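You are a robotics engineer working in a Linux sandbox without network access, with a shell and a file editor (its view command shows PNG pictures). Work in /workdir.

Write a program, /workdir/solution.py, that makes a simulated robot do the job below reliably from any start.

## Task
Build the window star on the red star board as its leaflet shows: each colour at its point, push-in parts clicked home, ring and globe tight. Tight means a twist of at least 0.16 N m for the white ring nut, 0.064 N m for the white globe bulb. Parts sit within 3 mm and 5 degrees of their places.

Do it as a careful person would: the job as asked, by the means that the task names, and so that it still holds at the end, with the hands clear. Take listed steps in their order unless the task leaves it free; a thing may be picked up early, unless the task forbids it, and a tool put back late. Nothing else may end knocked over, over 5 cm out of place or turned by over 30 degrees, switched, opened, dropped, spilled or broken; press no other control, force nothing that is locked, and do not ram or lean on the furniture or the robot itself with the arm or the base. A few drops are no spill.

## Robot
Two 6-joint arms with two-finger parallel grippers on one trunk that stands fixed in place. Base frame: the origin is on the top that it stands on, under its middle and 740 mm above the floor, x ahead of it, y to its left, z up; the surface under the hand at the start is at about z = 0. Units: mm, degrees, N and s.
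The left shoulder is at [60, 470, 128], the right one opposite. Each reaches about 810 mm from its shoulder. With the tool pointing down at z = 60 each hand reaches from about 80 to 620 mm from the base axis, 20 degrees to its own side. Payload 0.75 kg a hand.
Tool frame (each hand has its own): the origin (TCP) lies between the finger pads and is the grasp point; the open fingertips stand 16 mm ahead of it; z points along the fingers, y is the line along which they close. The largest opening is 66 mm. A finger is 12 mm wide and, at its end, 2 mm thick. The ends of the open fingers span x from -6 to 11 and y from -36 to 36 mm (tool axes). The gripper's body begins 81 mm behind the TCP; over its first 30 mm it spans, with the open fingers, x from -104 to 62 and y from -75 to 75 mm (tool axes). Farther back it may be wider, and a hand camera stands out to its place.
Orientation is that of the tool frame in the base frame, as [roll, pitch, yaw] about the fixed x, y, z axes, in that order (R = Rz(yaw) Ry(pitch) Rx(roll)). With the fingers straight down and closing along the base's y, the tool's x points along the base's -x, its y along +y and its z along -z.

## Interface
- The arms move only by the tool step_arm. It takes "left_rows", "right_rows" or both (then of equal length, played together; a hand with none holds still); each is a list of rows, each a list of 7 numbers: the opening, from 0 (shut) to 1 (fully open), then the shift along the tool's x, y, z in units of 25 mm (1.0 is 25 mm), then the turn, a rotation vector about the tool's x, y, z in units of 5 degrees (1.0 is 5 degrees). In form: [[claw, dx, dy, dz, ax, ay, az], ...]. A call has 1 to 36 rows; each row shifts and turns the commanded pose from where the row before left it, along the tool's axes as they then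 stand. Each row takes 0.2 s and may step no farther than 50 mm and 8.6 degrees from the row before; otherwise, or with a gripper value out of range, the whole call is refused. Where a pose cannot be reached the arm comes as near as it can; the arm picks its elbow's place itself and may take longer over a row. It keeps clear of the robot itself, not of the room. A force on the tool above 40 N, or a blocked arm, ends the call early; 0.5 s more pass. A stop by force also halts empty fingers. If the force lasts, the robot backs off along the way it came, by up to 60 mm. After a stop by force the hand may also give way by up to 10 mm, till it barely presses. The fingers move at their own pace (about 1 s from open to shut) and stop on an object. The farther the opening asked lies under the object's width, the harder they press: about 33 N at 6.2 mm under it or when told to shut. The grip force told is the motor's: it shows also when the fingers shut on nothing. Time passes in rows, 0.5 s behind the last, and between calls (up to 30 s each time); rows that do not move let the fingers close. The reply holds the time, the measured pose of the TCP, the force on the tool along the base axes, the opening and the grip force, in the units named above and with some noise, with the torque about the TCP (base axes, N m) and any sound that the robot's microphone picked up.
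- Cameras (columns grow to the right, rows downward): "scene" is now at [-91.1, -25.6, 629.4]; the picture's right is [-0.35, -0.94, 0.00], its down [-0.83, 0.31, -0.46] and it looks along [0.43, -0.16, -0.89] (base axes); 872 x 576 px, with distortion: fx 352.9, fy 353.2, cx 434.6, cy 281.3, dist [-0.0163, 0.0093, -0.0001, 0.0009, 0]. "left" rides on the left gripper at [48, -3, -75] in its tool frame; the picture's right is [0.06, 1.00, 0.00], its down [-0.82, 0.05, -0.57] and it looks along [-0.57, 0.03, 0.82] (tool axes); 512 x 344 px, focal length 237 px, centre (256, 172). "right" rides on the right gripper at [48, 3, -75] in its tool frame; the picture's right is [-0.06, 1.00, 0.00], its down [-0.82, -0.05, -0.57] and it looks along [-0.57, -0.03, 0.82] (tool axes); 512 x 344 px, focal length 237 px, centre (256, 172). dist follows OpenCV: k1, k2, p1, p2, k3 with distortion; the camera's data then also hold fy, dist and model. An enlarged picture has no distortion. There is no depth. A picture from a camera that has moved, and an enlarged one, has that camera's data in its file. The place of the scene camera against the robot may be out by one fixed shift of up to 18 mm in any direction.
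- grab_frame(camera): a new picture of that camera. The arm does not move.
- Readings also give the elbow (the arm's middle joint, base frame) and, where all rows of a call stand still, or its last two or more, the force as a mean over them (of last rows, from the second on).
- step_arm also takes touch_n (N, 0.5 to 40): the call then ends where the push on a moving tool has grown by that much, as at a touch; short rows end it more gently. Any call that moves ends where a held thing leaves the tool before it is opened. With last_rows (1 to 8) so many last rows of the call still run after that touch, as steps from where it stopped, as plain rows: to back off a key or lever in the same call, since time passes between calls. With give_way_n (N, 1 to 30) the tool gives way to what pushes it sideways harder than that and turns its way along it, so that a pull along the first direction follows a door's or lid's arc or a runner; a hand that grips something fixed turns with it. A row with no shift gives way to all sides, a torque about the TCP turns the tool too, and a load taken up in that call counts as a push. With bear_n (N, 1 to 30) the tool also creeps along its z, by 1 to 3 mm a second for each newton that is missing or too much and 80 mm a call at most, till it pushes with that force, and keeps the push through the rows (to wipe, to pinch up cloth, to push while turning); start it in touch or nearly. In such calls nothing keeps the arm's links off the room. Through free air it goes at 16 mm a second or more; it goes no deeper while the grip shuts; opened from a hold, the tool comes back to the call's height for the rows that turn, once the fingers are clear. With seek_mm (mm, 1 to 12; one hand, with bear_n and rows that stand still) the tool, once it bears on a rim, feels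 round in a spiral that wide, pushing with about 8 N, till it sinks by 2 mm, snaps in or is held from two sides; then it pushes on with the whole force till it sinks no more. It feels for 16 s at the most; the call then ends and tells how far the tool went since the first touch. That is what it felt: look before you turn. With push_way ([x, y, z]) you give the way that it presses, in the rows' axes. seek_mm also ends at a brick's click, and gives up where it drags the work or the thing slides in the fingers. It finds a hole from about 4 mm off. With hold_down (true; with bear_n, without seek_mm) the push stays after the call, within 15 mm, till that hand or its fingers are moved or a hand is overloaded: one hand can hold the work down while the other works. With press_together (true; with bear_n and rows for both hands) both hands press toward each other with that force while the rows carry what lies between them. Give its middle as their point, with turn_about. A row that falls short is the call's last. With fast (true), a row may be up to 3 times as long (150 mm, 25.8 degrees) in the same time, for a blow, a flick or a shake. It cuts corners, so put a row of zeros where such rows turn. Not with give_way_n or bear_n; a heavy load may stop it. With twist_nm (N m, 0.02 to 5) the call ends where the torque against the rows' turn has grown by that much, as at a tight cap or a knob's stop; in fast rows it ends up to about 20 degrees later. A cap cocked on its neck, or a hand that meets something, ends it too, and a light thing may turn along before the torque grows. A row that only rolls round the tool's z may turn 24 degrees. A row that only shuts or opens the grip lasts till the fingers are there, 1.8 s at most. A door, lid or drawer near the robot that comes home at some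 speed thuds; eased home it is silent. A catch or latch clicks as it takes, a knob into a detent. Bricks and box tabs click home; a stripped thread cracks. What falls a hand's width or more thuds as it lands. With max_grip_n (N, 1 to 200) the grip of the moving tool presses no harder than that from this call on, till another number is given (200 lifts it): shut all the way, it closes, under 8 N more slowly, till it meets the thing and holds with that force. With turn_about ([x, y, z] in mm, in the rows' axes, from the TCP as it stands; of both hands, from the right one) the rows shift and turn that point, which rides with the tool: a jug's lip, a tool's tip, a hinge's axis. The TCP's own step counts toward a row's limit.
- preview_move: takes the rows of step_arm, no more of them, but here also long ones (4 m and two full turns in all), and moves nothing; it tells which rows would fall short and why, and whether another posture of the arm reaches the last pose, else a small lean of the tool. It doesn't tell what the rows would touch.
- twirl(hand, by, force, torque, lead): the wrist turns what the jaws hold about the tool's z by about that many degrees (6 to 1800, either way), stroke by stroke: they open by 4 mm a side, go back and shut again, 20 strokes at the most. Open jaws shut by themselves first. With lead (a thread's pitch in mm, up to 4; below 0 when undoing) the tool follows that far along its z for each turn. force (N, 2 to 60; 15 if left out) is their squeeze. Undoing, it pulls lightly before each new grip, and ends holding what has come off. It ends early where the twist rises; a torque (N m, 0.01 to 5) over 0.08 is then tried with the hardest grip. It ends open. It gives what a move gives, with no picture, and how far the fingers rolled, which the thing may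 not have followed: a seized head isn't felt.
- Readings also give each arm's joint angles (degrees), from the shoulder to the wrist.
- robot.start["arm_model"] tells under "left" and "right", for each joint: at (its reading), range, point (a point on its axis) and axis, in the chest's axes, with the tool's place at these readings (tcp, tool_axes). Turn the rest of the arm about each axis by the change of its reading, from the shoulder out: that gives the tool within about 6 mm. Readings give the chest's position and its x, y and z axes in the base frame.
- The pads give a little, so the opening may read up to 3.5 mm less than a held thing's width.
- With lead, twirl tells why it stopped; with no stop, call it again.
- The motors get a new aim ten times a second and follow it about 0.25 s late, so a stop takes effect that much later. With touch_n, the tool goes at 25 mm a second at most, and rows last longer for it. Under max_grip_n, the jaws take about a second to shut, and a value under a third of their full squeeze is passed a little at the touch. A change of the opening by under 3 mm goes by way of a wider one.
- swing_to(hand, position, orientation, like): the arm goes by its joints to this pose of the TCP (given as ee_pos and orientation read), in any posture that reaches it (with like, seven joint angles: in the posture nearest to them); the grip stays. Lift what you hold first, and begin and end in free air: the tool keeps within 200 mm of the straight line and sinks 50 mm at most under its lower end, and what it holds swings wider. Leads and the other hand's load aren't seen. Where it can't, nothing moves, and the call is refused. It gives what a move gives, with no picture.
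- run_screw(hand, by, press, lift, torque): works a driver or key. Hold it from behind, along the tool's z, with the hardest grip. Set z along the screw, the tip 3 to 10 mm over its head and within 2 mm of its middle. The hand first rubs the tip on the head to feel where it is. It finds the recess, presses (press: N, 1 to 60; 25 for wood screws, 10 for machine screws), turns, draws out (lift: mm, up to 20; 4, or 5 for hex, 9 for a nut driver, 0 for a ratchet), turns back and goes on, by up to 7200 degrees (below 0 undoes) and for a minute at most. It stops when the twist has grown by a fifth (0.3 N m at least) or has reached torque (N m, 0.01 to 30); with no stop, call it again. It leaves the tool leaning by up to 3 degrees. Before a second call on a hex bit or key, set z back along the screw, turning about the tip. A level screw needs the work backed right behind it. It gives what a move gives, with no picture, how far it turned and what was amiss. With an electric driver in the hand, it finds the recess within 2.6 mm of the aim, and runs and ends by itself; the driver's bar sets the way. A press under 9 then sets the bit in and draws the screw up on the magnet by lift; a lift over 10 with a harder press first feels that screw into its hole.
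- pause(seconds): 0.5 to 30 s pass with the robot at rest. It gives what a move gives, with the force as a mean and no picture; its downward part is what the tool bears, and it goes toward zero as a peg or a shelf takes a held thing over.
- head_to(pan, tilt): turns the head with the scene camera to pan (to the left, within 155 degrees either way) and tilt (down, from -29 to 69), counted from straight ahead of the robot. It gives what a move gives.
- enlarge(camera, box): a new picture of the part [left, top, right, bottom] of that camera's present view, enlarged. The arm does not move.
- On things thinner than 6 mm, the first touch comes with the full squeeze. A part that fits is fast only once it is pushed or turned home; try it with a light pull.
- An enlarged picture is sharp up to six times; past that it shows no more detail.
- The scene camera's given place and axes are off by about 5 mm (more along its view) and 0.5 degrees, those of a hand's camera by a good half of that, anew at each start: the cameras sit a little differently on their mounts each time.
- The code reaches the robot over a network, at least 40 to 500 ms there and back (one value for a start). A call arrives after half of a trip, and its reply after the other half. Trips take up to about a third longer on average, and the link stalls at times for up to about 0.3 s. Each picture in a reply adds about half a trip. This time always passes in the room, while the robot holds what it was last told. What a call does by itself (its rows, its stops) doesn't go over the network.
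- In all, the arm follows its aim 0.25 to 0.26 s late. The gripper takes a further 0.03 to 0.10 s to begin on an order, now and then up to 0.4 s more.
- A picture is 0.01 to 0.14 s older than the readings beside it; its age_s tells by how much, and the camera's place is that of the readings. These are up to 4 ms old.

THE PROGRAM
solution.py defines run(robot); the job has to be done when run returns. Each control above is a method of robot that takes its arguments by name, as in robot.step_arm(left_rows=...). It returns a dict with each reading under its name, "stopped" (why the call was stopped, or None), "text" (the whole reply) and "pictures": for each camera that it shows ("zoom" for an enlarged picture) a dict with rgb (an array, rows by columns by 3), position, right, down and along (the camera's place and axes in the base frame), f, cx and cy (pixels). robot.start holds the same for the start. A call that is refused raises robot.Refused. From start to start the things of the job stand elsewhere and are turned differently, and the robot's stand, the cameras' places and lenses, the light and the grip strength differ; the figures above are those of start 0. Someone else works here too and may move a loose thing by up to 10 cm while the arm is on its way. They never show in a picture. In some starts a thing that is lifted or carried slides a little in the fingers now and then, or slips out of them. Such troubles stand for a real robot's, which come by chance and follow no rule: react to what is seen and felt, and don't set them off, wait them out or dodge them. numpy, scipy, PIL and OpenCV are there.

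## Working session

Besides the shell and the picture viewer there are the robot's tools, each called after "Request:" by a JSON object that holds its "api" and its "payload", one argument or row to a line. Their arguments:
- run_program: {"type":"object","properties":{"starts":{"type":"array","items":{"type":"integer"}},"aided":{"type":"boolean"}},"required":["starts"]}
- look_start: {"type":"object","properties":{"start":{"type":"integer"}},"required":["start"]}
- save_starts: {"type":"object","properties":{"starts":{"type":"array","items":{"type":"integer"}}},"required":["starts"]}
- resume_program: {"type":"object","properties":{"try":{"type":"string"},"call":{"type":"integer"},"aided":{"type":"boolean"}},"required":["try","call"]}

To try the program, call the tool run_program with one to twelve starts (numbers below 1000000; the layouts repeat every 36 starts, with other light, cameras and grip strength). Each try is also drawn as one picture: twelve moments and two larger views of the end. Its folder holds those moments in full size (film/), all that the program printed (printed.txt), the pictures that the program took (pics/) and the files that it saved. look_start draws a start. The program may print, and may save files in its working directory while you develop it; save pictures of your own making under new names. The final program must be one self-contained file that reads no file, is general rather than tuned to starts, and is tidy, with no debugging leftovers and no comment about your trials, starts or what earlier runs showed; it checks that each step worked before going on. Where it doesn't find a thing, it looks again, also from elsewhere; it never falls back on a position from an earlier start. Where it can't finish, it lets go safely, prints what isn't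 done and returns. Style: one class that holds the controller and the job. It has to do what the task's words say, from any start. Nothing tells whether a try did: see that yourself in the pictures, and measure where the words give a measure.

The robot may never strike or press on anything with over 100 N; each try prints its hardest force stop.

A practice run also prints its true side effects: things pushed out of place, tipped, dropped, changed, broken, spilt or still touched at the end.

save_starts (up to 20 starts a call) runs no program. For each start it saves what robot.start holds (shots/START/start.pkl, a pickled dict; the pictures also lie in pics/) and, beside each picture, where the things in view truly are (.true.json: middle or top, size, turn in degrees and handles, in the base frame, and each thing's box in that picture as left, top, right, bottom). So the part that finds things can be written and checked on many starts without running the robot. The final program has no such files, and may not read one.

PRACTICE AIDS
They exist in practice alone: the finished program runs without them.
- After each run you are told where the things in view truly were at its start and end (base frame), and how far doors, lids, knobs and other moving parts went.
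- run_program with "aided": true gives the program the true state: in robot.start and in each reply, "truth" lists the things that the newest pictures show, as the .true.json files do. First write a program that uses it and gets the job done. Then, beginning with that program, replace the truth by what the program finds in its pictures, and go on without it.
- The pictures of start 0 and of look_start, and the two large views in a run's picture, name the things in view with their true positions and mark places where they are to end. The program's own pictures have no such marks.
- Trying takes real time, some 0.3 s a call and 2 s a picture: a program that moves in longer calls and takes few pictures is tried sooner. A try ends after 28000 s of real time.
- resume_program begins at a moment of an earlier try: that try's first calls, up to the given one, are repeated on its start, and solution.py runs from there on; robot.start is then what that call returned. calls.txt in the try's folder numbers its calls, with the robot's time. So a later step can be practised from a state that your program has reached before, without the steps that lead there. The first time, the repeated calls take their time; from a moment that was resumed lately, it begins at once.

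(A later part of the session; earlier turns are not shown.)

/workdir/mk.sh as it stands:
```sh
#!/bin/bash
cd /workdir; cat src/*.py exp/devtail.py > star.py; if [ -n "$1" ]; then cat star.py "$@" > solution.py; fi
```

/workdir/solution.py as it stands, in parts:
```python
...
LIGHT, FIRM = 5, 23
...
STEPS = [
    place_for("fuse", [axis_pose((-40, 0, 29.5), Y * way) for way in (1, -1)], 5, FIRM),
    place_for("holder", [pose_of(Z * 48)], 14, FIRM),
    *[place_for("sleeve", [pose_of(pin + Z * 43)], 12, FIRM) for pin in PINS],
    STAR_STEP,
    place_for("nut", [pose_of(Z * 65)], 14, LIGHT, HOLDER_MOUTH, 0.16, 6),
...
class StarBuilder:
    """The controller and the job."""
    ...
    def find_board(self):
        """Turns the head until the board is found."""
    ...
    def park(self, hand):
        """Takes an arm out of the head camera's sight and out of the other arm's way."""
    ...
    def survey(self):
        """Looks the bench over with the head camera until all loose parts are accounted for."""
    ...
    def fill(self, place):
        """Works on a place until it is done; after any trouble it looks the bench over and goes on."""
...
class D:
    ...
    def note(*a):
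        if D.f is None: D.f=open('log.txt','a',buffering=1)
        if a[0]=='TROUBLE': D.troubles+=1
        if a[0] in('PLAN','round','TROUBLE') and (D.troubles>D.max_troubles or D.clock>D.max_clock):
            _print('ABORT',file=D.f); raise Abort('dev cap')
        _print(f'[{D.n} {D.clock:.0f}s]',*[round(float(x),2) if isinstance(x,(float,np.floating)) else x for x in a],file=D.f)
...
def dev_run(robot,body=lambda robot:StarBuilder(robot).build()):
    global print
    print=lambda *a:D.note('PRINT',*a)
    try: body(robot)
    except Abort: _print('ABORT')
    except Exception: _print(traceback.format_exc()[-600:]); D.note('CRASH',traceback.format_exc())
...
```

```bash
cd /workdir; cat src/a_head.py; ls runs/033_start115/state* | head -50; cat exp/lg.sh; cat exp/sumlog.py
```

```text
"""Builds the window star on the red star board.

The head camera finds the board and the parts. Each arm is then calibrated against the board with
its hand camera. Every part is looked at before it is gripped, measured in the fingers, set on its
place and looked at again. Lengths are in mm, angles in degrees, poses are 4 x 4 matrices.
"""
import itertools
import math
import re
from collections import Counter

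import cv2
import numpy as np
from scipy.ndimage import gaussian_filter1d

cv2.setNumThreads(1)

X, Y, Z = np.eye(3)

# ---------------------------------------------------------------- poses


def unit(vector):
    vector = np.asarray(vector, float)
    return vector / (np.linalg.norm(vector, axis=-1, keepdims=True) + 1e-12)


def turn(vector):
    """The rotation matrix of a rotation vector."""
    return cv2.Rodrigues(np.radians(np.asarray(vector, float)))[0]


def turn_of(rotation):
    """The rotation vector of a rotation matrix."""
    return np.degrees(cv2.Rodrigues(np.ascontiguousarray(rotation[:3, :3]))[0].ravel())


def pose_of(position=(0, 0, 0), rotation=np.eye(3)):
    pose = np.eye(4)
    pose[:3, :3], pose[:3, 3] = rotation, position
    return pose


def inverse(pose):
    return pose_of(-pose[:3, :3].T @ pose[:3, 3], pose[:3, :3].T)


def carry(pose, points):
    return np.asarray(points, float) @ pose[:3, :3].T + pose[:3, 3]


def shifted(pose, shift):
    return pose_of(pose[:3, 3] + shift, pose[:3, :3])


def moved(pose, step):
    """The pose shifted by step[:3] and turned about its own origin by step[3:], in outer axes."""
    return pose_of(pose[:3, 3] + step[:3], turn(step[3:]) @ pose[:3, :3])


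def step_between(start, end):
    return np.r_[end[:3, 3] - start[:3, 3], turn_of(end[:3, :3] @ start[:3, :3].T)]


def angle_between(first, second):
    return math.degrees(math.acos(np.clip(unit(first) @ unit(second), -1, 1)))


def lean(first, second):
    """The smallest rotation that takes one direction to another."""
    axis = np.cross(first, second)
    if np.linalg.norm(axis) < 1e-9:
        axis = np.cross(first, X if abs(first[0]) < 0.9 else Y)
    return turn(unit(axis) * angle_between(first, second))


def axis_pose(centre, axis):
    """A pose with its z along this axis and its y level."""
    return pose_of(centre, turn(Z * bearing(axis)) @ turn(Y * angle_between(Z, axis)))


def heading(degrees):
    return np.array([math.cos(math.radians(degrees)), math.sin(math.radians(degrees)), 0.0])


def bearing(vector):
    return math.degrees(math.atan2(vector[1], vector[0]))


def wrapped(degrees, period=360):
    return (degrees + period / 2) % period - period / 2


# ---------------------------------------------------------------- arms

SIDE = {"right": 1, "left": -1}
DOWN = np.diag([-1.0, 1.0, -1.0])
FULL_OPENING = 66.0
CAMERA_MOUNT = np.array([47.6, 2.8, -75.5])
# The fingers touch at their tips first. Gripped there at this tilt, a part's axis points at the camera.
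PINCH = np.array([3.7, 0.0, 13.0])
CAMERA_TILT = -26.0
# A joint rests short of its aim by its slack, give or take its friction.
USUAL_SLACK = np.array([0.0, -0.7, 0.2, 0.2, -0.4, 0.0])
FRICTION = np.array([0.23, 0.7, 0.38, 0.0, 0.0, 0.1])
# The torque, in N m, that the shoulder, the elbow and the last joint read when they turn freely.
SHOULDER_DRAG, ELBOW_DRAG, WRIST_DRAG = 0.84, 0.78, 0.15
# N m for each degree that a joint stands off its aim.
STIFFNESS = np.array([0.75, 3.0, 3.0, 0.18, 0.65, 0.18])
# Six joint offsets, three sags, the shift of the arm's base, the shift and the turn of its camera.
ERROR_DOUBT = np.array([1, 0.4, 0.4, 2, 2, 3, 0.5, 0.5, 0.5, 12, 12, 3, 3, 3, 3, 0.3, 0.3, 0.3])


def arm_geometry(start, hand):
    """Link lengths and joint ranges, taken from the robot's own model."""
    model = start["arm_model"][hand]
    points = np.array(model["point"]) + np.round(start["chest position"])
    shoulder, elbow, wrist = points[1], points[3], points[5]
    outward = heading(SIDE[hand] * model["at"][0])
    upper = elbow - shoulder
    return {
        "side": SIDE[hand],
        "shoulder": shoulder,
        "upper": np.linalg.norm(upper),
        "crook": math.degrees(math.atan2(upper @ outward, upper[2])) - model["at"][1],
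        "fore": np.linalg.norm(wrist - elbow),
        "hand": np.linalg.norm(np.array(model["tcp"]) - model["point"][5]),
        "range": np.delete(np.array(model["range"]), 2, axis=0),
    }


def forward(arm, joints):
    """The tool's pose at these joint angles."""
    waist = turn(Z * arm["side"] * joints[0])
    elbow = arm["shoulder"] + waist @ turn(Y * (joints[1] + arm["crook"])) @ Z * arm["upper"]
    fore = waist @ turn(Y * (joints[1] + joints[2]))
    tool = fore @ turn(Z * arm["side"] * joints[3]) @ turn(Y * joints[4]) @ turn(Z * arm["side"] * joints[5])
    return pose_of(elbow + fore[:, 2] * arm["fore"] + tool[:, 2] * arm["hand"], tool)


def backward(arm, tool):
    """The joint angles, elbow up, for a pose of the tool; None beyond the arm's length."""
    wrist = tool[:3, 3] - tool[:3, 2] * arm["hand"] - arm["shoulder"]
    out, upper, fore = math.hypot(wrist[0], wrist[1]), arm["upper"], arm["fore"]
    cosine = (out ** 2 + wrist[2] ** 2 - upper ** 2 - fore ** 2) / (2 * upper * fore)
    if abs(cosine) >= 1:
        return None
    bend = math.acos(cosine)
    rise = math.atan2(out, wrist[2]) - math.atan2(fore * math.sin(bend), upper + fore * cosine)
    waist = bearing(wrist)
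    rest = (turn(Z * waist) @ turn(Y * math.degrees(rise + bend))).T @ tool[:3, :3]
    return np.array([
        arm["side"] * waist,
        math.degrees(rise) - arm["crook"],
        math.degrees(bend) + arm["crook"],
        arm["side"] * bearing(rest[:, 2]),
        math.degrees(math.acos(np.clip(rest[2, 2], -1, 1))),
        arm["side"] * math.degrees(math.atan2(rest[2, 1], -rest[2, 0])),
    ])


def new_arm(start, hand):
    """An arm with its calibration (`errors`), its last reading and the pose that it was last told (`aim`)."""
    arm, read = arm_geometry(start, hand), read_pose(start, hand)
    camera = picture_pose(start["pictures"][hand])
    mount = pose_of(CAMERA_MOUNT * [1, SIDE[hand], 1], read[:3, :3].T @ camera[:3, :3])
    arm.update(read=read, mount=mount, camera_shift=(camera - read @ mount)[:3, 3], errors=np.zeros(len(ERROR_DOUBT)),
               picture=start["pictures"][hand], sightings=[], wall=-math.inf, slack=USUAL_SLACK.copy(),
               lead=np.zeros(6), opening=FULL_OPENING, part=None, hold=None, held=None)
    arm["aim"] = forward(arm, backward(arm, read) + USUAL_SLACK)
    return arm


def read_pose(reading, hand):
    roll, pitch, yaw = reading[f"{hand}_orientation"]
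    return pose_of(reading[f"{hand}_ee_pos"], turn(Z * yaw) @ turn(Y * pitch) @ turn(X * roll))


def joint_errors(joints, errors):
    """What the joints truly stand beyond their readings: fixed offsets and sag under the arm's weight."""
    upper, fore, hand = np.sin(np.radians([joints[1], joints[1] + joints[2], joints[1] + joints[2] + joints[4]]))
    return errors[:6] + [0, errors[6] * upper, errors[7] * (fore - 1), 0, errors[8] * hand, 0]


def tool_at(arm, joints, errors=None):
    """Where the tool truly is when the joints read so."""
    errors = arm["errors"] if errors is None else errors
    return shifted(forward(arm, joints + joint_errors(joints, errors)), errors[9:12])


def joints_for(arm, tool):
    """What the joints read when the tool truly is there; None out of reach."""
    joints = backward(arm, shifted(tool, -arm["errors"][9:12]))
    if joints is None:
        return None
    return joints - joint_errors(joints - arm["errors"][:6], arm["errors"])


def levers(arm, joints, point):
    """The torque, in N m, that each joint takes for one newton along each axis at a point of the tool."""
    nudged = np.array([carry(forward(arm, joints + step), point) for step in 0.1 * np.eye(6)])
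    return np.degrees((nudged - carry(forward(arm, joints), point)) * 10) / 1000


def give(arm, joints):
    """How far each joint is aimed ahead for one newton of push straight down."""
    return levers(arm, joints, 0 * X) @ -Z / STIFFNESS


def true_mount(arm, errors=None):
    return moved(arm["mount"], (arm["errors"] if errors is None else errors)[12:])


def calibrate(arm):
    """Fits the arm's errors to all that its camera has seen of the board and of its own fingers."""
    def miss(sighting, errors):
        seen = true_mount(arm, errors) @ sighting["seen"]
        if sighting["joints"] is not None:
            seen = tool_at(arm, sighting["joints"], errors) @ seen
        return step_between(sighting["target"], seen)

    errors = arm["errors"]
    stiffness, pull = np.diag(ERROR_DOUBT ** -2), -errors * ERROR_DOUBT ** -2
    for sighting in arm["sightings"]:
        now = miss(sighting, errors)
        if "jacobian" not in sighting or len(arm["sightings"]) < 12:
            sighting["jacobian"] = np.array([(miss(sighting, errors + step) - now) * 10
                                             for step in 0.1 * np.eye(len(errors))]).T
        weighted = sighting["jacobian"].T @ sighting["weight"]
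        stiffness, pull = stiffness + weighted @ sighting["jacobian"], pull - weighted @ now
    arm["errors"] = errors + np.linalg.solve(stiffness, pull)


runs/033_start115/state1002.pkl
runs/033_start115/state1052.pkl
runs/033_start115/state1139.pkl
runs/033_start115/state1172.pkl
runs/033_start115/state1204.pkl
runs/033_start115/state1253.pkl
runs/033_start115/state1312.pkl
runs/033_start115/state1345.pkl
runs/033_start115/state1416.pkl
runs/033_start115/state1483.pkl
runs/033_start115/state1553.pkl
runs/033_start115/state1623.pkl
runs/033_start115/state166.pkl
runs/033_start115/state1692.pkl
runs/033_start115/state185.pkl
runs/033_start115/state1883.pkl
runs/033_start115/state19.pkl
runs/033_start115/state230.pkl
runs/033_start115/state263.pkl
runs/033_start115/state358.pkl
runs/033_start115/state424.pkl
runs/033_start115/state45.pkl
runs/033_start115/state495.pkl
runs/033_start115/state565.pkl
runs/033_start115/state64.pkl
runs/033_start115/state643.pkl
runs/033_start115/state720.pkl
runs/033_start115/state787.pkl
#!/bin/bash
# lg.sh RUN from to [pattern-to-drop]
awk -v a=$2 -v b=$3 '{n=substr($1,2)+0; if(n>=a&&n<=b)print}' /workdir/runs/$1/log.txt | grep -vE "${4:-lower|STATE|SURVEY|fingers \[|sight}" | sed -E 's/ +/ /g' | cut -c1-${5:-150}
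import sys,re
# usage: sumlog.py RUN starts...  -> only steps that were not clean
run=sys.argv[1]
for s in sys.argv[2:]:
    out=[]; cur=[]; 
    for l in open(f'/workdir/runs/{run}_start{s}/log.txt'):
        m=re.match(r'\[(\d+) (\d+)s\] +(.*)',l)
        if not m: cur.append(l.strip()[:20]); continue
        n,t,r=m.groups(); w=r.split()
        if w[0]=='PLAN': cur.append(f"@{n} {w[1]}({float(w[3]):.0f} t{'/'.join(re.search(r'tilts (\d+) (\d+) (\d+)',r).groups())}{'' if 'rest None' in r else ' >'})")
        elif w[0]=='PRESSED': cur.append(f"p{float(w[3]):.0f}{'!' if w[4]!='0' else ''}")
        elif w[0]=='TROUBLE': cur.append('T:'+('blocked' if 'blocked' in r else 'force' if 'limit' in r else ''.join(w[-3:]).replace(' ','')[:12] if 'left the tool' not in r else 'dropped'))
        elif w[0]=='AGAIN': cur.append('again:'+w[1])
        elif w[0]=='>' and 'heard' in r:
            h=re.search(r"'heard': '([^']*)'",r).group(1)
            if h!='snap' or (cur and cur[-1].startswith('again')): cur.append(f'<{h}@{n}>')
        elif w[0]=='STATE' and w[1]=='DONE':
            if len(cur)>2: out.append(' '.join(cur))
            cur=[]
        elif w[0]=='END': cur.append(f'END {t}s')
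    print(f'{s}:',' | '.join(out+[' '.join(cur)])[:1100])
```

```bash
cd /workdir; grep -n "SURVEY" runs/033_start115/log.txt | sed -E 's/.*\[([0-9]+) ([0-9]+)s\] SURVEY.*(fuse [^;]*).*/\1 \2 \3/' | head -8; exp/lg.sh 033_start115 185 263 "lower|STATE|SURVEY|fingers \[|sight|push" | head -40; sed -n 1,400p src/c_kit.py | grep -n "STEPS\|FIRM\|AGAIN\|LIGHT\|LAYERS"
```

```text
19 4 fuse [228  82  14] m0.85 t90
45 55 fuse [228  82  14] m0.84 t90
64 95 fuse [228  82  14] m0.74 t90
166 217 fuse [332 -73  26] m1.03 t90
185 244 fuse [332 -73  26] m1.02 t90
230 296 fuse [335 -80  26] m1.04 t90
263 338 fuse [335 -81  26] m0.93 t90
358 444 fuse [334 -83  26] m0.96 t90
[186 244s] follow [ 1.65 -0.44 -1.14 -0.05 -0.39 -0.1 ] 0.98 2.35
[186 244s] PLAN fuse right 5.44 [332. -72.73 26.21] tilts 90 0 0 open 22 rest None merit 1.02 0
[188 263s] look fuse [-3.41 -2.88 0.15 -0.04 -0. 11. ] 0.87 
[188 263s] PLAN fuse right 1.79 [328.59 -75.61 26.37] tilts 90 0 0 open 22 rest None merit 1.0 0
[190 264s] look fuse [ 0.35 0.22 -0.33 -0.01 -0. 2.27] 0.92 
[196 271s] last [ 0.2 0.4 -1.58] 5.14
[205 282s] grip 4.7 [-1.63 0. 10.13 0.37 -0.81 0.04] 
[209 284s] held [ 1.47 -0.1 -8.13 -0.03 -0.91 1.44] 0.36 
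[212 286s] held [ 0.46 0. -0.26 0.09 -4.21 0.09] 0.44 
[214 289s] > step_arm {'stopped': 'stopped in row 2 (right hand): the held thing left the tool; the commanded pose is now the measured one', 'stopped 
[214 289s] PRINT glass fuse: stopped in row 2 (right hand): the held thing left the tool; the commanded pose is now the measured one.
[214 289s] TROUBLE fuse stopped in row 2 (right hand): the held thing left the tool; the commanded pose is now the measured one 
[231 296s] follow [ 1.68 -0.56 -1.17 -0.06 -0.4 0.03] 0.98 2.39
[231 296s] PLAN fuse right 4.41 [335.31 -79.84 26.21] tilts 90 0 0 open 22 rest None merit 1.04 0
[233 315s] look fuse [-7.19 -2.44 0.26 -0.05 0. 0.13] 0.89 
[243 326s] last [-0.43 -1.46 -0.98] 2.49
[244 327s] last [-0.34 -1.08 -1.08] -0.34
[245 328s] last [-0.03 -0.95 -0.88] 1.75
[247 331s] grip 3.1 [ 0.81 0. 1.19 0.06 -0.65 0.02] 
[247 331s] PRINT glass fuse: the fingers did not close on the part.
[247 331s] TROUBLE fuse the fingers did not close on the part 
106:LIGHT, FIRM, AGAIN = 5, 23, 13
108:STAR_STEP = place_for("star", [pose_of(Z * 37)], 36, LIGHT)
109:STEPS = [
110:    place_for("fuse", [axis_pose((-40, 0, 29.5), Y * way) for way in (1, -1)], 5, FIRM),
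111:    place_for("holder", [pose_of(Z * 48)], 14, FIRM),
112:    *[place_for("sleeve", [pose_of(pin + Z * 43)], 12, FIRM) for pin in PINS],
114:    place_for("nut", [pose_of(Z * 65)], 14, LIGHT, HOLDER_MOUTH, 0.16, 6),
115:    *[place_for("cup", [pose_of(pin + Z * 48)], 22, LIGHT, socket) for pin, socket in zip(PINS, SLEEVE_MOUTHS)],
116:    *[place_for(colour, [pose_of(pin + Z * 78)], 12, FIRM, socket)
118:    place_for("globe", [pose_of(Z * 94)], 9, LIGHT, HOLDER_MOUTH, 0.064, 5),
121:LAYERS = (STEPS[:7], STEPS[-6:])
```

```bash
cd /workdir; cat > exp/pf.py <<'EOF'
def body(robot):
    b=StarBuilder(robot); D.max_clock=400
    old=b.press; n=[0]
    def press(hand,goal,tip,entry,force):
        if force==FIRM and n[0]==0:
            n[0]+=1; force=1.6
        return old(hand,goal,tip,entry,force)
    b.press=press
    for hand in b.arms: b.park(hand)
    b.find_board(); b.survey()
    b.fill(STEPS[0])
    D.note('END',dict(b.heard))
def run(robot): dev_run(robot,body)
EOF
./mk.sh exp/pf.py; python -m py_compile solution.py
```

```text
(no output)
```

Request:
{"api": "run_program", "payload": {
  "starts": [115,108,109,43],
  "aided": true
}}

```text
start 115: the program ran to its end; ended at 27 s after 19 calls; force stops 0; side effects: none; picture: runs/034_start115/film.png
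truly, at the start (base frame, mm): gold star middle [404.0, 210.0, 19.0], turned -90.0 degrees; silver reflector cup middle [214.0, -101.0, 7.0], turned -18.0 degrees; silver reflector cup middle [214.0, -34.0, 7.0], turned -19.0 degrees; silver reflector cup middle [239.0, -341.0, 18.0], turned -12.0 degrees; silver reflector cup middle [311.0, -263.0, 18.0], turned 135.0 degrees; silver reflector cup middle [232.0, -476.0, 16.0], turned -86.0 degrees; glass fuse middle [234.0, 78.0, 12.0], turned -171.0 degrees; white lamp holder middle [313.0, -567.0, 25.0], turned -59.0 degrees; white ring nut middle [419.0, -273.0, 17.0], turned 11.0 degrees; white globe bulb middle [508.0, -336.0, 41.0], turned 76.0 degrees; green lamp sleeve middle [333.0, -381.0, 31.0], turned -40.0 degrees; yellow push-in bulb middle [465.0, -492.0, 38.0], turned -4.0 degrees; green lamp sleeve middle [379.0, -568.0, 10.0], turned 7.0 degrees; red push-in bulb middle [412.0, -441.0, 38.0], turned -131.0 degrees; green lamp sleeve middle [247.0, -533.0, 31.0], turned 156.0 degrees; blue push-in bulb middle [181.0, -316.0, 27.0], turned 96.0 degrees
truly, at the end (base frame, mm): gold star middle [404.0, 210.0, 19.0], turned -90.0 degrees; silver reflector cup middle [214.0, -101.0, 7.0], turned -18.0 degrees; silver reflector cup middle [214.0, -34.0, 7.0], turned -19.0 degrees; silver reflector cup middle [239.0, -341.0, 18.0], turned -12.0 degrees; silver reflector cup middle [311.0, -263.0, 18.0], turned 135.0 degrees; silver reflector cup middle [232.0, -476.0, 16.0], turned -86.0 degrees; glass fuse middle [234.0, 78.0, 12.0], turned -171.0 degrees; white lamp holder middle [313.0, -567.0, 25.0], turned -59.0 degrees; white ring nut middle [419.0, -273.0, 17.0], turned 11.0 degrees;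 white globe bulb middle [508.0, -336.0, 41.0], turned 76.0 degrees; green lamp sleeve middle [333.0, -381.0, 31.0], turned -40.0 degrees; yellow push-in bulb middle [465.0, -492.0, 38.0], turned -4.0 degrees; green lamp sleeve middle [379.0, -568.0, 10.0], turned 7.0 degrees; red push-in bulb middle [412.0, -441.0, 38.0], turned -131.0 degrees; green lamp sleeve middle [247.0, -533.0, 31.0], turned 156.0 degrees; blue push-in bulb middle [181.0, -316.0, 27.0], turned 96.0 degrees
ent call last):
  File "solution.py", line 2336, in dev_run
    try: body(robot)
         ~~~~^^^^^^^
  File "solution.py", line 2349, in body
    b.find_board(); b.survey()
                    ~~~~~~~~^^
  File "solution.py", line 1732, in survey
    D.parts(self)  #dev
    ~~~~~~~^^^^^^
  File "solution.py", line 2329, in parts
    D.state(b,'survey')
    ~~~~~~~^^^^^^^^^^^^
  File "solution.py", line 2304, in state
    pickle.dump(d,open(f'state{D.n}.pkl','wb')); D.note('STATE',tag)
    ~~~~~~~~~~~^^^^^^^^^^^^^^^^^^^^^^^^^^^^^^^^
AttributeError: Can't get local object 'body.<locals>.press'

start 108: the program ran to its end; ended at 23 s after 12 calls; force stops 0; side effects: none; picture: runs/034_start108/film.png
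truly, at the start (base frame, mm): gold star middle [404.0, 210.0, 19.0], turned -90.0 degrees; silver reflector cup middle [231.0, -189.0, 15.0], turned -25.0 degrees; silver reflector cup middle [390.0, -572.0, 7.0], turned -136.0 degrees; silver reflector cup middle [280.0, -388.0, 18.0], turned 171.0 degrees; silver reflector cup middle [440.0, -501.0, 18.0], turned 31.0 degrees; silver reflector cup middle [405.0, -255.0, 18.0], turned -90.0 degrees; glass fuse middle [229.0, -128.0, 3.0], turned 103.0 degrees; white lamp holder middle [269.0, -330.0, 36.0], turned -119.0 degrees; white ring nut middle [356.0, -464.0, 17.0], turned -138.0 degrees; white globe bulb middle [313.0, -259.0, 41.0], turned -29.0 degrees; green lamp sleeve middle [194.0, -370.0, 20.0], turned -174.0 degrees; yellow push-in bulb middle [206.0, -521.0, 27.0], turned -13.0 degrees; green lamp sleeve middle [467.0, -284.0, 31.0], turned 113.0 degrees; red push-in bulb middle [514.0, -562.0, 27.0], turned 42.0 degrees; green lamp sleeve middle [298.0, -517.0, 31.0], turned 31.0 degrees; blue push-in bulb middle [384.0, -403.0, 38.0], turned 119.0 degrees
truly, at the end (base frame, mm): gold star middle [404.0, 210.0, 19.0], turned -90.0 degrees; silver reflector cup middle [231.0, -189.0, 15.0], turned -25.0 degrees; silver reflector cup middle [390.0, -572.0, 7.0], turned -136.0 degrees; silver reflector cup middle [280.0, -388.0, 18.0], turned 171.0 degrees; silver reflector cup middle [440.0, -501.0, 18.0], turned 31.0 degrees; silver reflector cup middle [405.0, -255.0, 18.0], turned -90.0 degrees; glass fuse middle [229.0, -128.0, 3.0], turned 103.0 degrees; white lamp holder middle [269.0, -330.0, 36.0], turned -119.0 degrees; white ring nut middle [356.0, -464.0, 17.0], turned -138.0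 degrees; white globe bulb middle [313.0, -259.0, 41.0], turned -29.0 degrees; green lamp sleeve middle [194.0, -370.0, 20.0], turned -174.0 degrees; yellow push-in bulb middle [206.0, -521.0, 27.0], turned -13.0 degrees; green lamp sleeve middle [467.0, -284.0, 31.0], turned 113.0 degrees; red push-in bulb middle [514.0, -562.0, 27.0], turned 42.0 degrees; green lamp sleeve middle [298.0, -517.0, 31.0], turned 31.0 degrees; blue push-in bulb middle [384.0, -403.0, 38.0], turned 119.0 degrees
ent call last):
  File "solution.py", line 2336, in dev_run
    try: body(robot)
         ~~~~^^^^^^^
  File "solution.py", line 2349, in body
    b.find_board(); b.survey()
                    ~~~~~~~~^^
  File "solution.py", line 1732, in survey
    D.parts(self)  #dev
    ~~~~~~~^^^^^^
  File "solution.py", line 2329, in parts
    D.state(b,'survey')
    ~~~~~~~^^^^^^^^^^^^
  File "solution.py", line 2304, in state
    pickle.dump(d,open(f'state{D.n}.pkl','wb')); D.note('STATE',tag)
    ~~~~~~~~~~~^^^^^^^^^^^^^^^^^^^^^^^^^^^^^^^^
AttributeError: Can't get local object 'body.<locals>.press'

start 109: the program ran to its end; ended at 18 s after 14 calls; force stops 0; side effects: none; picture: runs/034_start109/film.png
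truly, at the start (base frame, mm): gold star middle [404.0, 210.0, 19.0], turned -90.0 degrees; silver reflector cup middle [201.0, -40.0, 7.0], turned 83.0 degrees; silver reflector cup middle [346.0, -247.0, 18.0], turned 118.0 degrees; silver reflector cup middle [335.0, -399.0, 18.0], turned -90.0 degrees; silver reflector cup middle [267.0, -249.0, 18.0], turned 124.0 degrees; silver reflector cup middle [405.0, -255.0, 18.0], turned -90.0 degrees; glass fuse middle [262.0, 178.0, 14.0], turned 142.0 degrees; white lamp holder middle [496.0, -556.0, 25.0], turned 98.0 degrees; white ring nut middle [427.0, -322.0, 17.0], turned -153.0 degrees; white globe bulb middle [450.0, -488.0, 41.0], turned 59.0 degrees; green lamp sleeve middle [221.0, -438.0, 20.0], turned 32.0 degrees; yellow push-in bulb middle [334.0, -509.0, 38.0], turned -87.0 degrees; green lamp sleeve middle [180.0, -279.0, 20.0], turned 80.0 degrees; red push-in bulb middle [436.0, -406.0, 38.0], turned -123.0 degrees; green lamp sleeve middle [215.0, -137.0, 20.0], turned 51.0 degrees; blue push-in bulb middle [268.0, -353.0, 38.0], turned 66.0 degrees
truly, at the end (base frame, mm): gold star middle [404.0, 210.0, 19.0], turned -90.0 degrees; silver reflector cup middle [201.0, -40.0, 7.0], turned 83.0 degrees; silver reflector cup middle [346.0, -247.0, 18.0], turned 118.0 degrees; silver reflector cup middle [335.0, -399.0, 18.0], turned -90.0 degrees; silver reflector cup middle [267.0, -249.0, 18.0], turned 124.0 degrees; silver reflector cup middle [405.0, -255.0, 18.0], turned -90.0 degrees; glass fuse middle [262.0, 178.0, 14.0], turned 142.0 degrees; white lamp holder middle [496.0, -556.0, 25.0], turned 98.0 degrees; white ring nut middle [427.0, -322.0, 17.0], turned -153.0 degrees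; white globe bulb middle [450.0, -488.0, 41.0], turned 59.0 degrees; green lamp sleeve middle [221.0, -438.0, 20.0], turned 32.0 degrees; yellow push-in bulb middle [334.0, -509.0, 38.0], turned -87.0 degrees; green lamp sleeve middle [180.0, -279.0, 20.0], turned 80.0 degrees; red push-in bulb middle [436.0, -406.0, 38.0], turned -123.0 degrees; green lamp sleeve middle [215.0, -137.0, 20.0], turned 51.0 degrees; blue push-in bulb middle [268.0, -353.0, 38.0], turned 66.0 degrees
ent call last):
  File "solution.py", line 2336, in dev_run
    try: body(robot)
         ~~~~^^^^^^^
  File "solution.py", line 2349, in body
    b.find_board(); b.survey()
                    ~~~~~~~~^^
  File "solution.py", line 1732, in survey
    D.parts(self)  #dev
    ~~~~~~~^^^^^^
  File "solution.py", line 2329, in parts
    D.state(b,'survey')
    ~~~~~~~^^^^^^^^^^^^
  File "solution.py", line 2304, in state
    pickle.dump(d,open(f'state{D.n}.pkl','wb')); D.note('STATE',tag)
    ~~~~~~~~~~~^^^^^^^^^^^^^^^^^^^^^^^^^^^^^^^^
AttributeError: Can't get local object 'body.<locals>.press'

start 43: the program ran to its end; ended at 40 s after 19 calls; force stops 0; side effects: none; picture: runs/034_start43/film.png
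truly, at the start (base frame, mm): gold star middle [404.0, 210.0, 19.0], turned -90.0 degrees; silver reflector cup middle [214.0, -101.0, 7.0], turned -18.0 degrees; silver reflector cup middle [214.0, -34.0, 7.0], turned -19.0 degrees; silver reflector cup middle [239.0, -341.0, 18.0], turned -12.0 degrees; silver reflector cup middle [311.0, -263.0, 18.0], turned 135.0 degrees; silver reflector cup middle [232.0, -476.0, 16.0], turned -86.0 degrees; glass fuse middle [234.0, 78.0, 12.0], turned -171.0 degrees; white lamp holder middle [313.0, -567.0, 25.0], turned -59.0 degrees; white ring nut middle [419.0, -273.0, 17.0], turned 11.0 degrees; white globe bulb middle [508.0, -336.0, 41.0], turned 76.0 degrees; green lamp sleeve middle [333.0, -381.0, 31.0], turned -40.0 degrees; yellow push-in bulb middle [465.0, -492.0, 38.0], turned -4.0 degrees; green lamp sleeve middle [379.0, -568.0, 10.0], turned 7.0 degrees; red push-in bulb middle [412.0, -441.0, 38.0], turned -131.0 degrees; green lamp sleeve middle [247.0, -533.0, 31.0], turned 156.0 degrees; blue push-in bulb middle [181.0, -316.0, 27.0], turned 97.0 degrees
truly, at the end (base frame, mm): gold star middle [404.0, 210.0, 19.0], turned -90.0 degrees; silver reflector cup middle [214.0, -101.0, 7.0], turned -18.0 degrees; silver reflector cup middle [214.0, -34.0, 7.0], turned -19.0 degrees; silver reflector cup middle [239.0, -341.0, 18.0], turned -12.0 degrees; silver reflector cup middle [311.0, -263.0, 18.0], turned 135.0 degrees; silver reflector cup middle [232.0, -476.0, 16.0], turned -86.0 degrees; glass fuse middle [234.0, 78.0, 12.0], turned -171.0 degrees; white lamp holder middle [313.0, -567.0, 25.0], turned -59.0 degrees; white ring nut middle [419.0, -273.0, 17.0], turned 11.0 degrees;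 white globe bulb middle [508.0, -336.0, 41.0], turned 76.0 degrees; green lamp sleeve middle [333.0, -381.0, 31.0], turned -40.0 degrees; yellow push-in bulb middle [465.0, -492.0, 38.0], turned -4.0 degrees; green lamp sleeve middle [379.0, -568.0, 10.0], turned 7.0 degrees; red push-in bulb middle [412.0, -441.0, 38.0], turned -131.0 degrees; green lamp sleeve middle [247.0, -533.0, 31.0], turned 156.0 degrees; blue push-in bulb middle [181.0, -316.0, 27.0], turned 97.0 degrees
ent call last):
  File "solution.py", line 2336, in dev_run
    try: body(robot)
         ~~~~^^^^^^^
  File "solution.py", line 2349, in body
    b.find_board(); b.survey()
                    ~~~~~~~~^^
  File "solution.py", line 1732, in survey
    D.parts(self)  #dev
    ~~~~~~~^^^^^^
  File "solution.py", line 2329, in parts
    D.state(b,'survey')
    ~~~~~~~^^^^^^^^^^^^
  File "solution.py", line 2304, in state
    pickle.dump(d,open(f'state{D.n}.pkl','wb')); D.note('STATE',tag)
    ~~~~~~~~~~~^^^^^^^^^^^^^^^^^^^^^^^^^^^^^^^^
AttributeError: Can't get local object 'body.<locals>.press'
```

```bash
cd /workdir; cat > exp/pf.py <<'EOF'
_old=StarBuilder.press; _n=[0]
def _press(self,hand,goal,tip,entry,force):
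    if force==FIRM and _n[0]==0:
        _n[0]+=1; force=1.6
    return _old(self,hand,goal,tip,entry,force)
StarBuilder.press=_press
def body(robot):
    b=StarBuilder(robot); D.max_clock=400
    for hand in b.arms: b.park(hand)
    b.find_board(); b.survey()
    b.fill(STEPS[0])
    D.note('END',dict(b.heard))
def run(robot): dev_run(robot,body)
EOF
./mk.sh exp/pf.py; python -m py_compile solution.py
```

```text
(no output)
```

Request:
{"api": "run_program", "payload": {
  "starts": [115,108,109,43],
  "aided": true
}}

```text
start 115: the program ran to its end; ended at 171 s after 116 calls; force stops 0; side effects: none; picture: runs/035_start115/film.png
truly, at the start (base frame, mm): gold star middle [404.0, 210.0, 19.0], turned -90.0 degrees; silver reflector cup middle [214.0, -101.0, 7.0], turned -18.0 degrees; silver reflector cup middle [214.0, -34.0, 7.0], turned -19.0 degrees; silver reflector cup middle [239.0, -341.0, 18.0], turned -12.0 degrees; silver reflector cup middle [311.0, -263.0, 18.0], turned 135.0 degrees; silver reflector cup middle [232.0, -476.0, 16.0], turned -86.0 degrees; glass fuse middle [234.0, 78.0, 12.0], turned -171.0 degrees; white lamp holder middle [313.0, -567.0, 25.0], turned -59.0 degrees; white ring nut middle [419.0, -273.0, 17.0], turned 11.0 degrees; white globe bulb middle [508.0, -336.0, 41.0], turned 76.0 degrees; green lamp sleeve middle [333.0, -381.0, 31.0], turned -40.0 degrees; yellow push-in bulb middle [465.0, -492.0, 38.0], turned -4.0 degrees; green lamp sleeve middle [379.0, -568.0, 10.0], turned 7.0 degrees; red push-in bulb middle [412.0, -441.0, 38.0], turned -131.0 degrees; green lamp sleeve middle [247.0, -533.0, 31.0], turned 156.0 degrees; blue push-in bulb middle [181.0, -316.0, 27.0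], turned 96.0 degrees
truly, at the end (base frame, mm): gold star middle [404.0, 210.0, 19.0], turned -90.0 degrees; silver reflector cup middle [214.0, -101.0, 7.0], turned -18.0 degrees; silver reflector cup middle [214.0, -34.0, 7.0], turned -19.0 degrees; silver reflector cup middle [239.0, -341.0, 18.0], turned -12.0 degrees; silver reflector cup middle [311.0, -263.0, 18.0], turned 135.0 degrees; silver reflector cup middle [232.0, -476.0, 15.0], turned -86.0 degrees; glass fuse middle [333.0, -86.0, 30.0], turned 90.0 degrees; white lamp holder middle [313.0, -567.0, 25.0], turned -59.0 degrees; white ring nut middle [419.0, -273.0, 17.0], turned 11.0 degrees; white globe bulb middle [508.0, -336.0, 41.0], turned 76.0 degrees; green lamp sleeve middle [333.0, -381.0, 31.0], turned -41.0 degrees; yellow push-in bulb middle [465.0, -492.0, 38.0], turned -4.0 degrees; green lamp sleeve middle [379.0, -568.0, 10.0], turned 7.0 degrees; red push-in bulb middle [412.0, -441.0, 38.0], turned -131.0 degrees; green lamp sleeve middle [247.0, -533.0, 31.0], turned 156.0 degrees; blue push-in bulb middle [181.0, -316.0, 27.0], turned 96.0 degrees

start 108: the program ran to its end; ended at 131 s after 100 calls; force stops 0; side effects: none; picture: runs/035_start108/film.png
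truly, at the start (base frame, mm): gold star middle [404.0, 210.0, 19.0], turned -90.0 degrees; silver reflector cup middle [231.0, -189.0, 15.0], turned -25.0 degrees; silver reflector cup middle [390.0, -572.0, 7.0], turned -136.0 degrees; silver reflector cup middle [280.0, -388.0, 18.0], turned 171.0 degrees; silver reflector cup middle [440.0, -501.0, 18.0], turned 31.0 degrees; silver reflector cup middle [405.0, -255.0, 18.0], turned -90.0 degrees; glass fuse middle [229.0, -128.0, 3.0], turned 103.0 degrees; white lamp holder middle [269.0, -330.0, 36.0], turned -119.0 degrees; white ring nut middle [356.0, -464.0, 17.0], turned -138.0 degrees; white globe bulb middle [313.0, -259.0, 41.0], turned -29.0 degrees; green lamp sleeve middle [194.0, -370.0, 20.0], turned -174.0 degrees; yellow push-in bulb middle [206.0, -521.0, 27.0], turned -13.0 degrees; green lamp sleeve middle [467.0, -284.0, 31.0], turned 113.0 degrees; red push-in bulb middle [514.0, -562.0, 27.0], turned 42.0 degrees; green lamp sleeve middle [298.0, -517.0, 31.0], turned 31.0 degrees; blue push-in bulb middle [384.0, -403.0, 38.0], turned 119.0 degrees
truly, at the end (base frame, mm): gold star middle [404.0, 210.0, 19.0], turned -90.0 degrees; silver reflector cup middle [231.0, -189.0, 15.0], turned -24.0 degrees; silver reflector cup middle [390.0, -572.0, 7.0], turned -136.0 degrees; silver reflector cup middle [280.0, -388.0, 18.0], turned 171.0 degrees; silver reflector cup middle [440.0, -501.0, 18.0], turned 31.0 degrees; silver reflector cup middle [405.0, -255.0, 18.0], turned -90.0 degrees; glass fuse middle [333.0, -83.0, 30.0], turned -90.0 degrees; white lamp holder middle [269.0, -330.0, 36.0], turned -119.0 degrees; white ring nut middle [356.0, -464.0, 17.0], turned -138.0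 degrees; white globe bulb middle [313.0, -259.0, 41.0], turned -29.0 degrees; green lamp sleeve middle [194.0, -370.0, 20.0], turned -174.0 degrees; yellow push-in bulb middle [206.0, -521.0, 27.0], turned -13.0 degrees; green lamp sleeve middle [467.0, -284.0, 31.0], turned 113.0 degrees; green lamp sleeve middle [298.0, -517.0, 31.0], turned 31.0 degrees; blue push-in bulb middle [384.0, -403.0, 38.0], turned 119.0 degrees; orange push-in bulb middle [448.0, -390.0, 38.0], turned 117.0 degrees

start 109: the program ran to its end; ended at 75 s after 58 calls; force stops 0; side effects: none; picture: runs/035_start109/film.png
truly, at the start (base frame, mm): gold star middle [404.0, 210.0, 19.0], turned -90.0 degrees; silver reflector cup middle [201.0, -40.0, 7.0], turned 83.0 degrees; silver reflector cup middle [346.0, -247.0, 18.0], turned 118.0 degrees; silver reflector cup middle [335.0, -399.0, 18.0], turned -90.0 degrees; silver reflector cup middle [267.0, -249.0, 18.0], turned 124.0 degrees; silver reflector cup middle [405.0, -255.0, 18.0], turned -90.0 degrees; glass fuse middle [262.0, 178.0, 14.0], turned 142.0 degrees; white lamp holder middle [496.0, -556.0, 25.0], turned 98.0 degrees; white ring nut middle [427.0, -322.0, 17.0], turned -153.0 degrees; white globe bulb middle [450.0, -488.0, 41.0], turned 59.0 degrees; green lamp sleeve middle [221.0, -438.0, 20.0], turned 32.0 degrees; yellow push-in bulb middle [334.0, -509.0, 38.0], turned -87.0 degrees; green lamp sleeve middle [180.0, -279.0, 20.0], turned 80.0 degrees; red push-in bulb middle [436.0, -406.0, 38.0], turned -123.0 degrees; green lamp sleeve middle [215.0, -137.0, 20.0], turned 51.0 degrees; blue push-in bulb middle [268.0, -353.0, 38.0], turned 66.0 degrees
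truly, at the end (base frame, mm): gold star middle [404.0, 210.0, 19.0], turned -90.0 degrees; silver reflector cup middle [201.0, -40.0, 7.0], turned 83.0 degrees; silver reflector cup middle [346.0, -247.0, 18.0], turned 118.0 degrees; silver reflector cup middle [335.0, -399.0, 18.0], turned -90.0 degrees; silver reflector cup middle [267.0, -249.0, 18.0], turned 124.0 degrees; silver reflector cup middle [405.0, -255.0, 18.0], turned -90.0 degrees; glass fuse middle [333.0, -84.0, 31.0], turned -90.0 degrees; white lamp holder middle [496.0, -556.0, 25.0], turned 98.0 degrees; white ring nut middle [427.0, -322.0, 17.0], turned -153.0 degrees; white globe bulb middle [450.0, -488.0, 41.0], turned 59.0 degrees; green lamp sleeve middle [221.0, -438.0, 20.0], turned 32.0 degrees; yellow push-in bulb middle [334.0, -509.0, 38.0], turned -87.0 degrees; green lamp sleeve middle [180.0, -279.0, 20.0], turned 80.0 degrees; red push-in bulb middle [436.0, -406.0, 38.0], turned -123.0 degrees; green lamp sleeve middle [215.0, -137.0, 20.0], turned 51.0 degrees; blue push-in bulb middle [268.0, -353.0, 38.0], turned 66.0 degrees

start 43: the program ran to its end; ended at 234 s after 118 calls; force stops 0; side effects: none; picture: runs/035_start43/film.png
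truly, at the start (base frame, mm): gold star middle [404.0, 210.0, 19.0], turned -90.0 degrees; silver reflector cup middle [214.0, -101.0, 7.0], turned -18.0 degrees; silver reflector cup middle [214.0, -34.0, 7.0], turned -19.0 degrees; silver reflector cup middle [239.0, -341.0, 18.0], turned -12.0 degrees; silver reflector cup middle [311.0, -263.0, 18.0], turned 135.0 degrees; silver reflector cup middle [232.0, -476.0, 16.0], turned -86.0 degrees; glass fuse middle [234.0, 78.0, 12.0], turned -171.0 degrees; white lamp holder middle [313.0, -567.0, 25.0], turned -59.0 degrees; white ring nut middle [419.0, -273.0, 17.0], turned 11.0 degrees; white globe bulb middle [508.0, -336.0, 41.0], turned 76.0 degrees; green lamp sleeve middle [333.0, -381.0, 31.0], turned -40.0 degrees; yellow push-in bulb middle [465.0, -492.0, 38.0], turned -4.0 degrees; green lamp sleeve middle [379.0, -568.0, 10.0], turned 7.0 degrees; red push-in bulb middle [412.0, -441.0, 38.0], turned -131.0 degrees; green lamp sleeve middle [247.0, -533.0, 31.0], turned 156.0 degrees; blue push-in bulb middle [181.0, -316.0, 27.0], turned 97.0 degrees
truly, at the end (base frame, mm): gold star middle [404.0, 210.0, 19.0], turned -90.0 degrees; silver reflector cup middle [214.0, -101.0, 7.0], turned -18.0 degrees; silver reflector cup middle [214.0, -34.0, 7.0], turned -19.0 degrees; silver reflector cup middle [239.0, -341.0, 18.0], turned -12.0 degrees; silver reflector cup middle [311.0, -263.0, 18.0], turned 135.0 degrees; silver reflector cup middle [232.0, -476.0, 15.0], turned -86.0 degrees; glass fuse middle [334.0, -84.0, 30.0], turned 90.0 degrees; white lamp holder middle [313.0, -567.0, 25.0], turned -59.0 degrees; white ring nut middle [419.0, -273.0, 17.0], turned 11.0 degrees; white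 globe bulb middle [508.0, -336.0, 41.0], turned 76.0 degrees; green lamp sleeve middle [333.0, -381.0, 31.0], turned -40.0 degrees; yellow push-in bulb middle [465.0, -492.0, 38.0], turned -4.0 degrees; green lamp sleeve middle [379.0, -568.0, 10.0], turned 7.0 degrees; red push-in bulb middle [412.0, -441.0, 38.0], turned -131.0 degrees; green lamp sleeve middle [247.0, -533.0, 31.0], turned 156.0 degrees; blue push-in bulb middle [181.0, -316.0, 27.0], turned 97.0 degrees
```

```bash
cd /workdir; for s in 115 108 109 43; do echo == $s; exp/lg.sh 035_start$s 0 200 "lower|STATE|SURVEY|fingers \[|sight|board" 140; done
```

```text
== 115
[19 4s] PLAN fuse left 6.98 [227.78 82.13 14.21] tilts 90 0 0 open 22 rest [173.86 39.96 3.2 ] merit 0.85 0
[29 48s] look fuse [10.66 1.39 -0.09 -0. -0.01 -9.59] 0.03 err [9. 0.7 2.1] tilt 90/39
[29 48s] PRINT glass fuse: the part is not where it was.
[29 48s] TROUBLE fuse the part is not where it was 
[46 56s] follow [ 1.2 -0.14 -1.2 -0.05 -0.39 -0.03] 0.97 2.04
[46 56s] PLAN fuse left 6.91 [227.59 82.06 14.21] tilts 90 0 0 open 22 rest [173.86 39.96 3.2 ] merit 0.83 0
[48 85s] look fuse [ 0.01 0.71 0.77 0. -0.02 -2.58] 0.78 err [-1.9 -0. 3. ] tilt 90/39
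[58 96s] grip 5.0 [ 0.28 0. 0.13 -0.08 0.14 -0.18] err [-1.9 2. 2. ] tilt 90/38
[61 103s] HELD UP [ 0.7 -0.31 -7.22] 4.79
[62 103s] push 0.0 [-0.67 0.31 11.22] 4.74 T [178, 35, 12] 39 90
[65 106s] PLAN fuse right 0.41 [173.86 39.96 3.2 ] tilts 90 0 0 open 22 rest None merit 1.0 0
[76 128s] look fuse [ 0.76 -7.49 -0.42 -0.04 0. 0.45] 0.87 err [ 0. 0.8 -0.2] tilt 90/0
[84 137s] grip 5.0 [-0.22 0. 2.54 0.02 -0.25 0.08] err [ 0. -1.2 -0.2] tilt 90/2
[88 142s] held [ 0.29 -0.16 -0.8 -0.01 1.25 0.46] 0.6 err [ 0.4 0.2 -0.2] tilt 89/2
[94 148s] push 0.0 [0.03 0.23 6.05] 0.3 T [333, -85, 36] 2 91
[95 149s] push 0.0 [-0.05 -0.49 4.84] 2.49 T [333, -85, 34] 2 91
[96 149s] push 0.0 [-0.09 -0.75 3.76] 3.73 T [333, -86, 33] 2 90
[97 150s] push 0.0 [ 0.03 -0.54 3.56] 3.66 T [333, -85, 33] 2 90
[97 150s] PRESSED fuse 0 3.56 0
[101 153s] look fuse [0.12 0.69 1.13 0.14 0. 0.88] 0.86 err [ 0.6 1.1 -2.1] tilt 90/2
[101 153s] AGAIN fuse 1
[109 164s] push 0.0 [-0.36 -0.79 4.57] 2.87 
[110 165s] push 0.0 [0.33 0.01 4.34] 4.51 
[111 166s] push 2.0 [0.65 0.44 4.33] 4.23 
[112 167s] push 4.0 [0.75 0.3 3.84] 6.0 
[113 167s] > step_arm {'heard': 'snap'} 
[113 167s] push 6.0 [ 0.58 -0.01 1.25] 9.08 
[116 170s] END {'snap': 1}
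== 108
[12 4s] PLAN fuse right 14.48 [ 227.06 -129.22 3.2 ] tilts 90 12 0 open 39 rest [175.82 -85.62 3.2 ] merit 1.0 0
[22 42s] look fuse [-1.34 0.23 -1.42 -0.03 -0. 1.59] 0.81 err [-0.8 -0.1 -1.2] tilt 90/0
[36 57s] grip 30.9 [ 0.6 0. 4.72 -0.07 -0.07 0.34] err [-0.8 -2.1 -1.2] tilt 90/0
[43 70s] push 0.0 [-0.61 -0.89 3.34] 0.18 T [176, -84, 9] 13 -88
[44 71s] push 0.0 [-0.75 -1.68 -0.55] 0.37 T [176, -85, 5] 13 -88
[45 72s] push 0.0 [-0.32 0.54 -2.25] 0.49 T [177, -83, 3] 13 -88
[46 73s] push 0.0 [-0.22 0.64 -2.45] 5.85 T [177, -83, 3] 13 -88
[49 76s] PLAN fuse right 0.33 [175.82 -85.62 3.2 ] tilts 90 0 0 open 22 rest None merit 1.0 0
[51 79s] look fuse [-1.58 -0.23 0.24 -0.05 0. 1.3 ] 0.94 err [-0.3 -0.9 0.4] tilt 90/19
[57 86s] last [ 0.5 0.25 -0.3 ] 5.81
[60 89s] grip 5.6 [-0.26 -0. 1.3 -0.2 -0.01 0.63] err [ 0.7 -0.9 -0.6] tilt 90/17
[64 92s] held [-0.15 -0.03 0.02 -0.05 0. 0.12] 0.52 err [ 0.4 -0. -0.3] tilt 90/18
[76 106s] push 0.0 [-0.34 -0.56 5.93] 1.73 T [333, -85, 35] 17 -89
[77 106s] push 0.0 [0.15 0.52 4.93] 2.43 T [334, -84, 34] 16 -90
[78 107s] push 0.0 [0.18 0.61 4.42] 3.16 T [334, -84, 33] 16 -90
[78 107s] PRESSED fuse 0 4.42 0
[82 110s] look fuse [-0.21 1.74 1.56 0.12 0. 1.09] 0.88 err [ 0.4 1. -2.1] tilt 90/16
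[82 110s] AGAIN fuse 1
[88 120s] push 0.0 [ 0.92 0.83 11.49] -1.0 
[89 121s] push 0.0 [ 0.74 -0.45 8.55] -0.31 
[90 122s] push 0.0 [-0.3 -0.83 6.37] 0.78 
[91 122s] push 0.0 [-0.61 -0.9 5.06] 2.29 
[92 123s] push 0.0 [-0.5 -0.8 5.06] 3.44 
[93 124s] push 2.0 [ 0.74 -0.03 3.93] 6.51 
[94 125s] push 2.0 [ 0.56 -0.01 2.73] 4.13 
[95 126s] push 2.0 [ 0.65 -0.03 2.43] 7.16 
[96 126s] > step_arm {'heard': 'snap'} 
[96 126s] push 4.0 [0.54 0.18 1.44] 7.86 
[100 130s] END {'snap': 1}
== 109
[14 4s] PLAN fuse left 10.56 [261.22 175.78 14.21] tilts 90 20 20 open 22 rest None merit 1.1 0
[24 35s] look fuse [-0.75 -0.71 0.26 0.02 0.02 0.03] 0.76 err [ 0.2 -0. 0.5] tilt 90/0
[30 42s] last [-1.08 0.11 -2.11] 9.1
[32 45s] REGRASP [ 2.47 -1.54 3.11 -0.4 0. -0.36]
[39 52s] last [-0.35 -0.27 -1.11] 5.09
[42 56s] grip 4.8 [-0.09 -0. 2.19 -0.12 0.15 -0.08] err [-0.8 -0. -0.5] tilt 90/0
[46 62s] held [-0.73 -0.04 -0.2 -0.11 0. 0.3 ] 0.61 err [0.3 0.7 1. ] tilt 91/1
[51 68s] push 0.0 [-0.62 0.33 6.27] -0.08 T [332, -85, 35] 0 -90
[52 69s] push 0.0 [-0.04 -1.68 6.82] 1.16 T [333, -86, 35] 0 -90
[53 70s] push 0.0 [ 0.15 -1.68 6.32] 0.59 T [333, -87, 35] 0 -90
[54 70s] push 0.0 [-0.17 -0.36 4.45] 1.81 T [333, -85, 33] 0 -90
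[55 71s] > step_arm {'heard': 'snap'} 
[55 71s] push 0.0 [-0.15 -0.26 2.26] 1.52 T [333, -85, 31] 0 -90
[55 71s] PRESSED fuse 0 2.26 1
[58 75s] END {'snap': 1}
== 43
[19 5s] PLAN fuse right 8.21 [233.51 70.84 14.21] tilts 90 0 0 open 22 rest [ 410.63 -378.79 14.2 ] merit 0.86 0
[29 65s] look fuse [11.22 2.97 0.01 0. -0.02 -1.26] 0.12 err [9.5 2.2 2.2] tilt 90/39
[29 65s] PRINT glass fuse: the part is not where it was.
[29 65s] TROUBLE fuse the part is not where it was 
[46 76s] follow [ 1.28 -0.15 -1.22 -0.05 -0.35 -0.02] 0.96 2.08
[46 76s] PLAN fuse left 6.84 [233.45 71.02 14.22] tilts 90 0 0 open 22 rest [180.08 28.12 3.2 ] merit 0.85 0
[56 132s] look fuse [ 0.95 0.71 1.48 0.02 -0.07 0.52] 0.83 err [-0.8 0.2 3.7] tilt 90/39
[64 144s] last [0.2 0.46 0.49] -0.7
[66 148s] grip 5.0 [ 0.11 0. -0.5 -0.3 -0.09 -0.08] err [0.2 0.2 3.7] tilt 90/36
[70 157s] HELD UP [ 0.52 1.51 -7.02] 6.18
[71 158s] push 0.0 [-0.29 -1.47 10.97] 4.11 T [178, 32, 11] 31 89
[74 162s] PLAN fuse right 0.37 [180.08 28.12 3.2 ] tilts 90 0 0 open 22 rest None merit 1.0 0
[77 174s] look fuse [ 0.8 -4.48 -0.77 -0.08 0. 0.09] 0.93 err [ 1. 1.8 -0.6] tilt 90/0
[84 184s] last [ 0.22 -0.88 -1.03] 3.91
[85 185s] last [ 0.09 -0.89 -1.04] 1.95
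[86 187s] last [ 0.09 -0.79 -1.14] 0.23
[88 191s] grip 5.0 [-1.66 -0. 1.17 -0. -0.11 -0.07] err [ 1. 0.8 -0.6] tilt 90/0
[92 196s] held [ 0.81 -0.06 -0. 0.01 0. -0.11] 0.64 err [-0.1 0.7 -0.8] tilt 91/1
[97 204s] push 0.0 [0.18 0.51 4.34] 0.1 T [333, -84, 34] 0 90
[98 205s] push 0.0 [0.26 0.57 3.02] 2.15 T [333, -84, 33] 0 90
[99 206s] push 0.0 [-0.06 0.79 2.1 ] 3.09 T [333, -84, 32] 0 90
[100 208s] push 0.0 [-0.06 0.79 2.1 ] 2.6 T [333, -84, 32] 0 90
[100 208s] PRESSED fuse 0 2.1 0
[104 212s] look fuse [0.23 1.24 0.49 0.07 0. 0.77] 0.91 err [ 0.8 0.9 -2.1] tilt 90/0
[104 212s] AGAIN fuse 1
[110 224s] push 0.0 [-0.15 1.98 10.28] -0.84 
[111 225s] push 0.0 [-0.15 0.12 7.78] -0.44 
[112 226s] push 0.0 [ 0.17 -0.7 5.38] -0.55 
[113 227s] push 0.0 [ 0.24 -0.79 3.07] 3.06 
[114 228s] push 0.0 [ 0.34 -0.79 2.97] 5.66 
[115 230s] > step_arm {'heard': 'snap'} 
[115 230s] push 2.0 [ 0.22 -0.49 1.17] 5.72 
[118 234s] END {'snap': 1}
```

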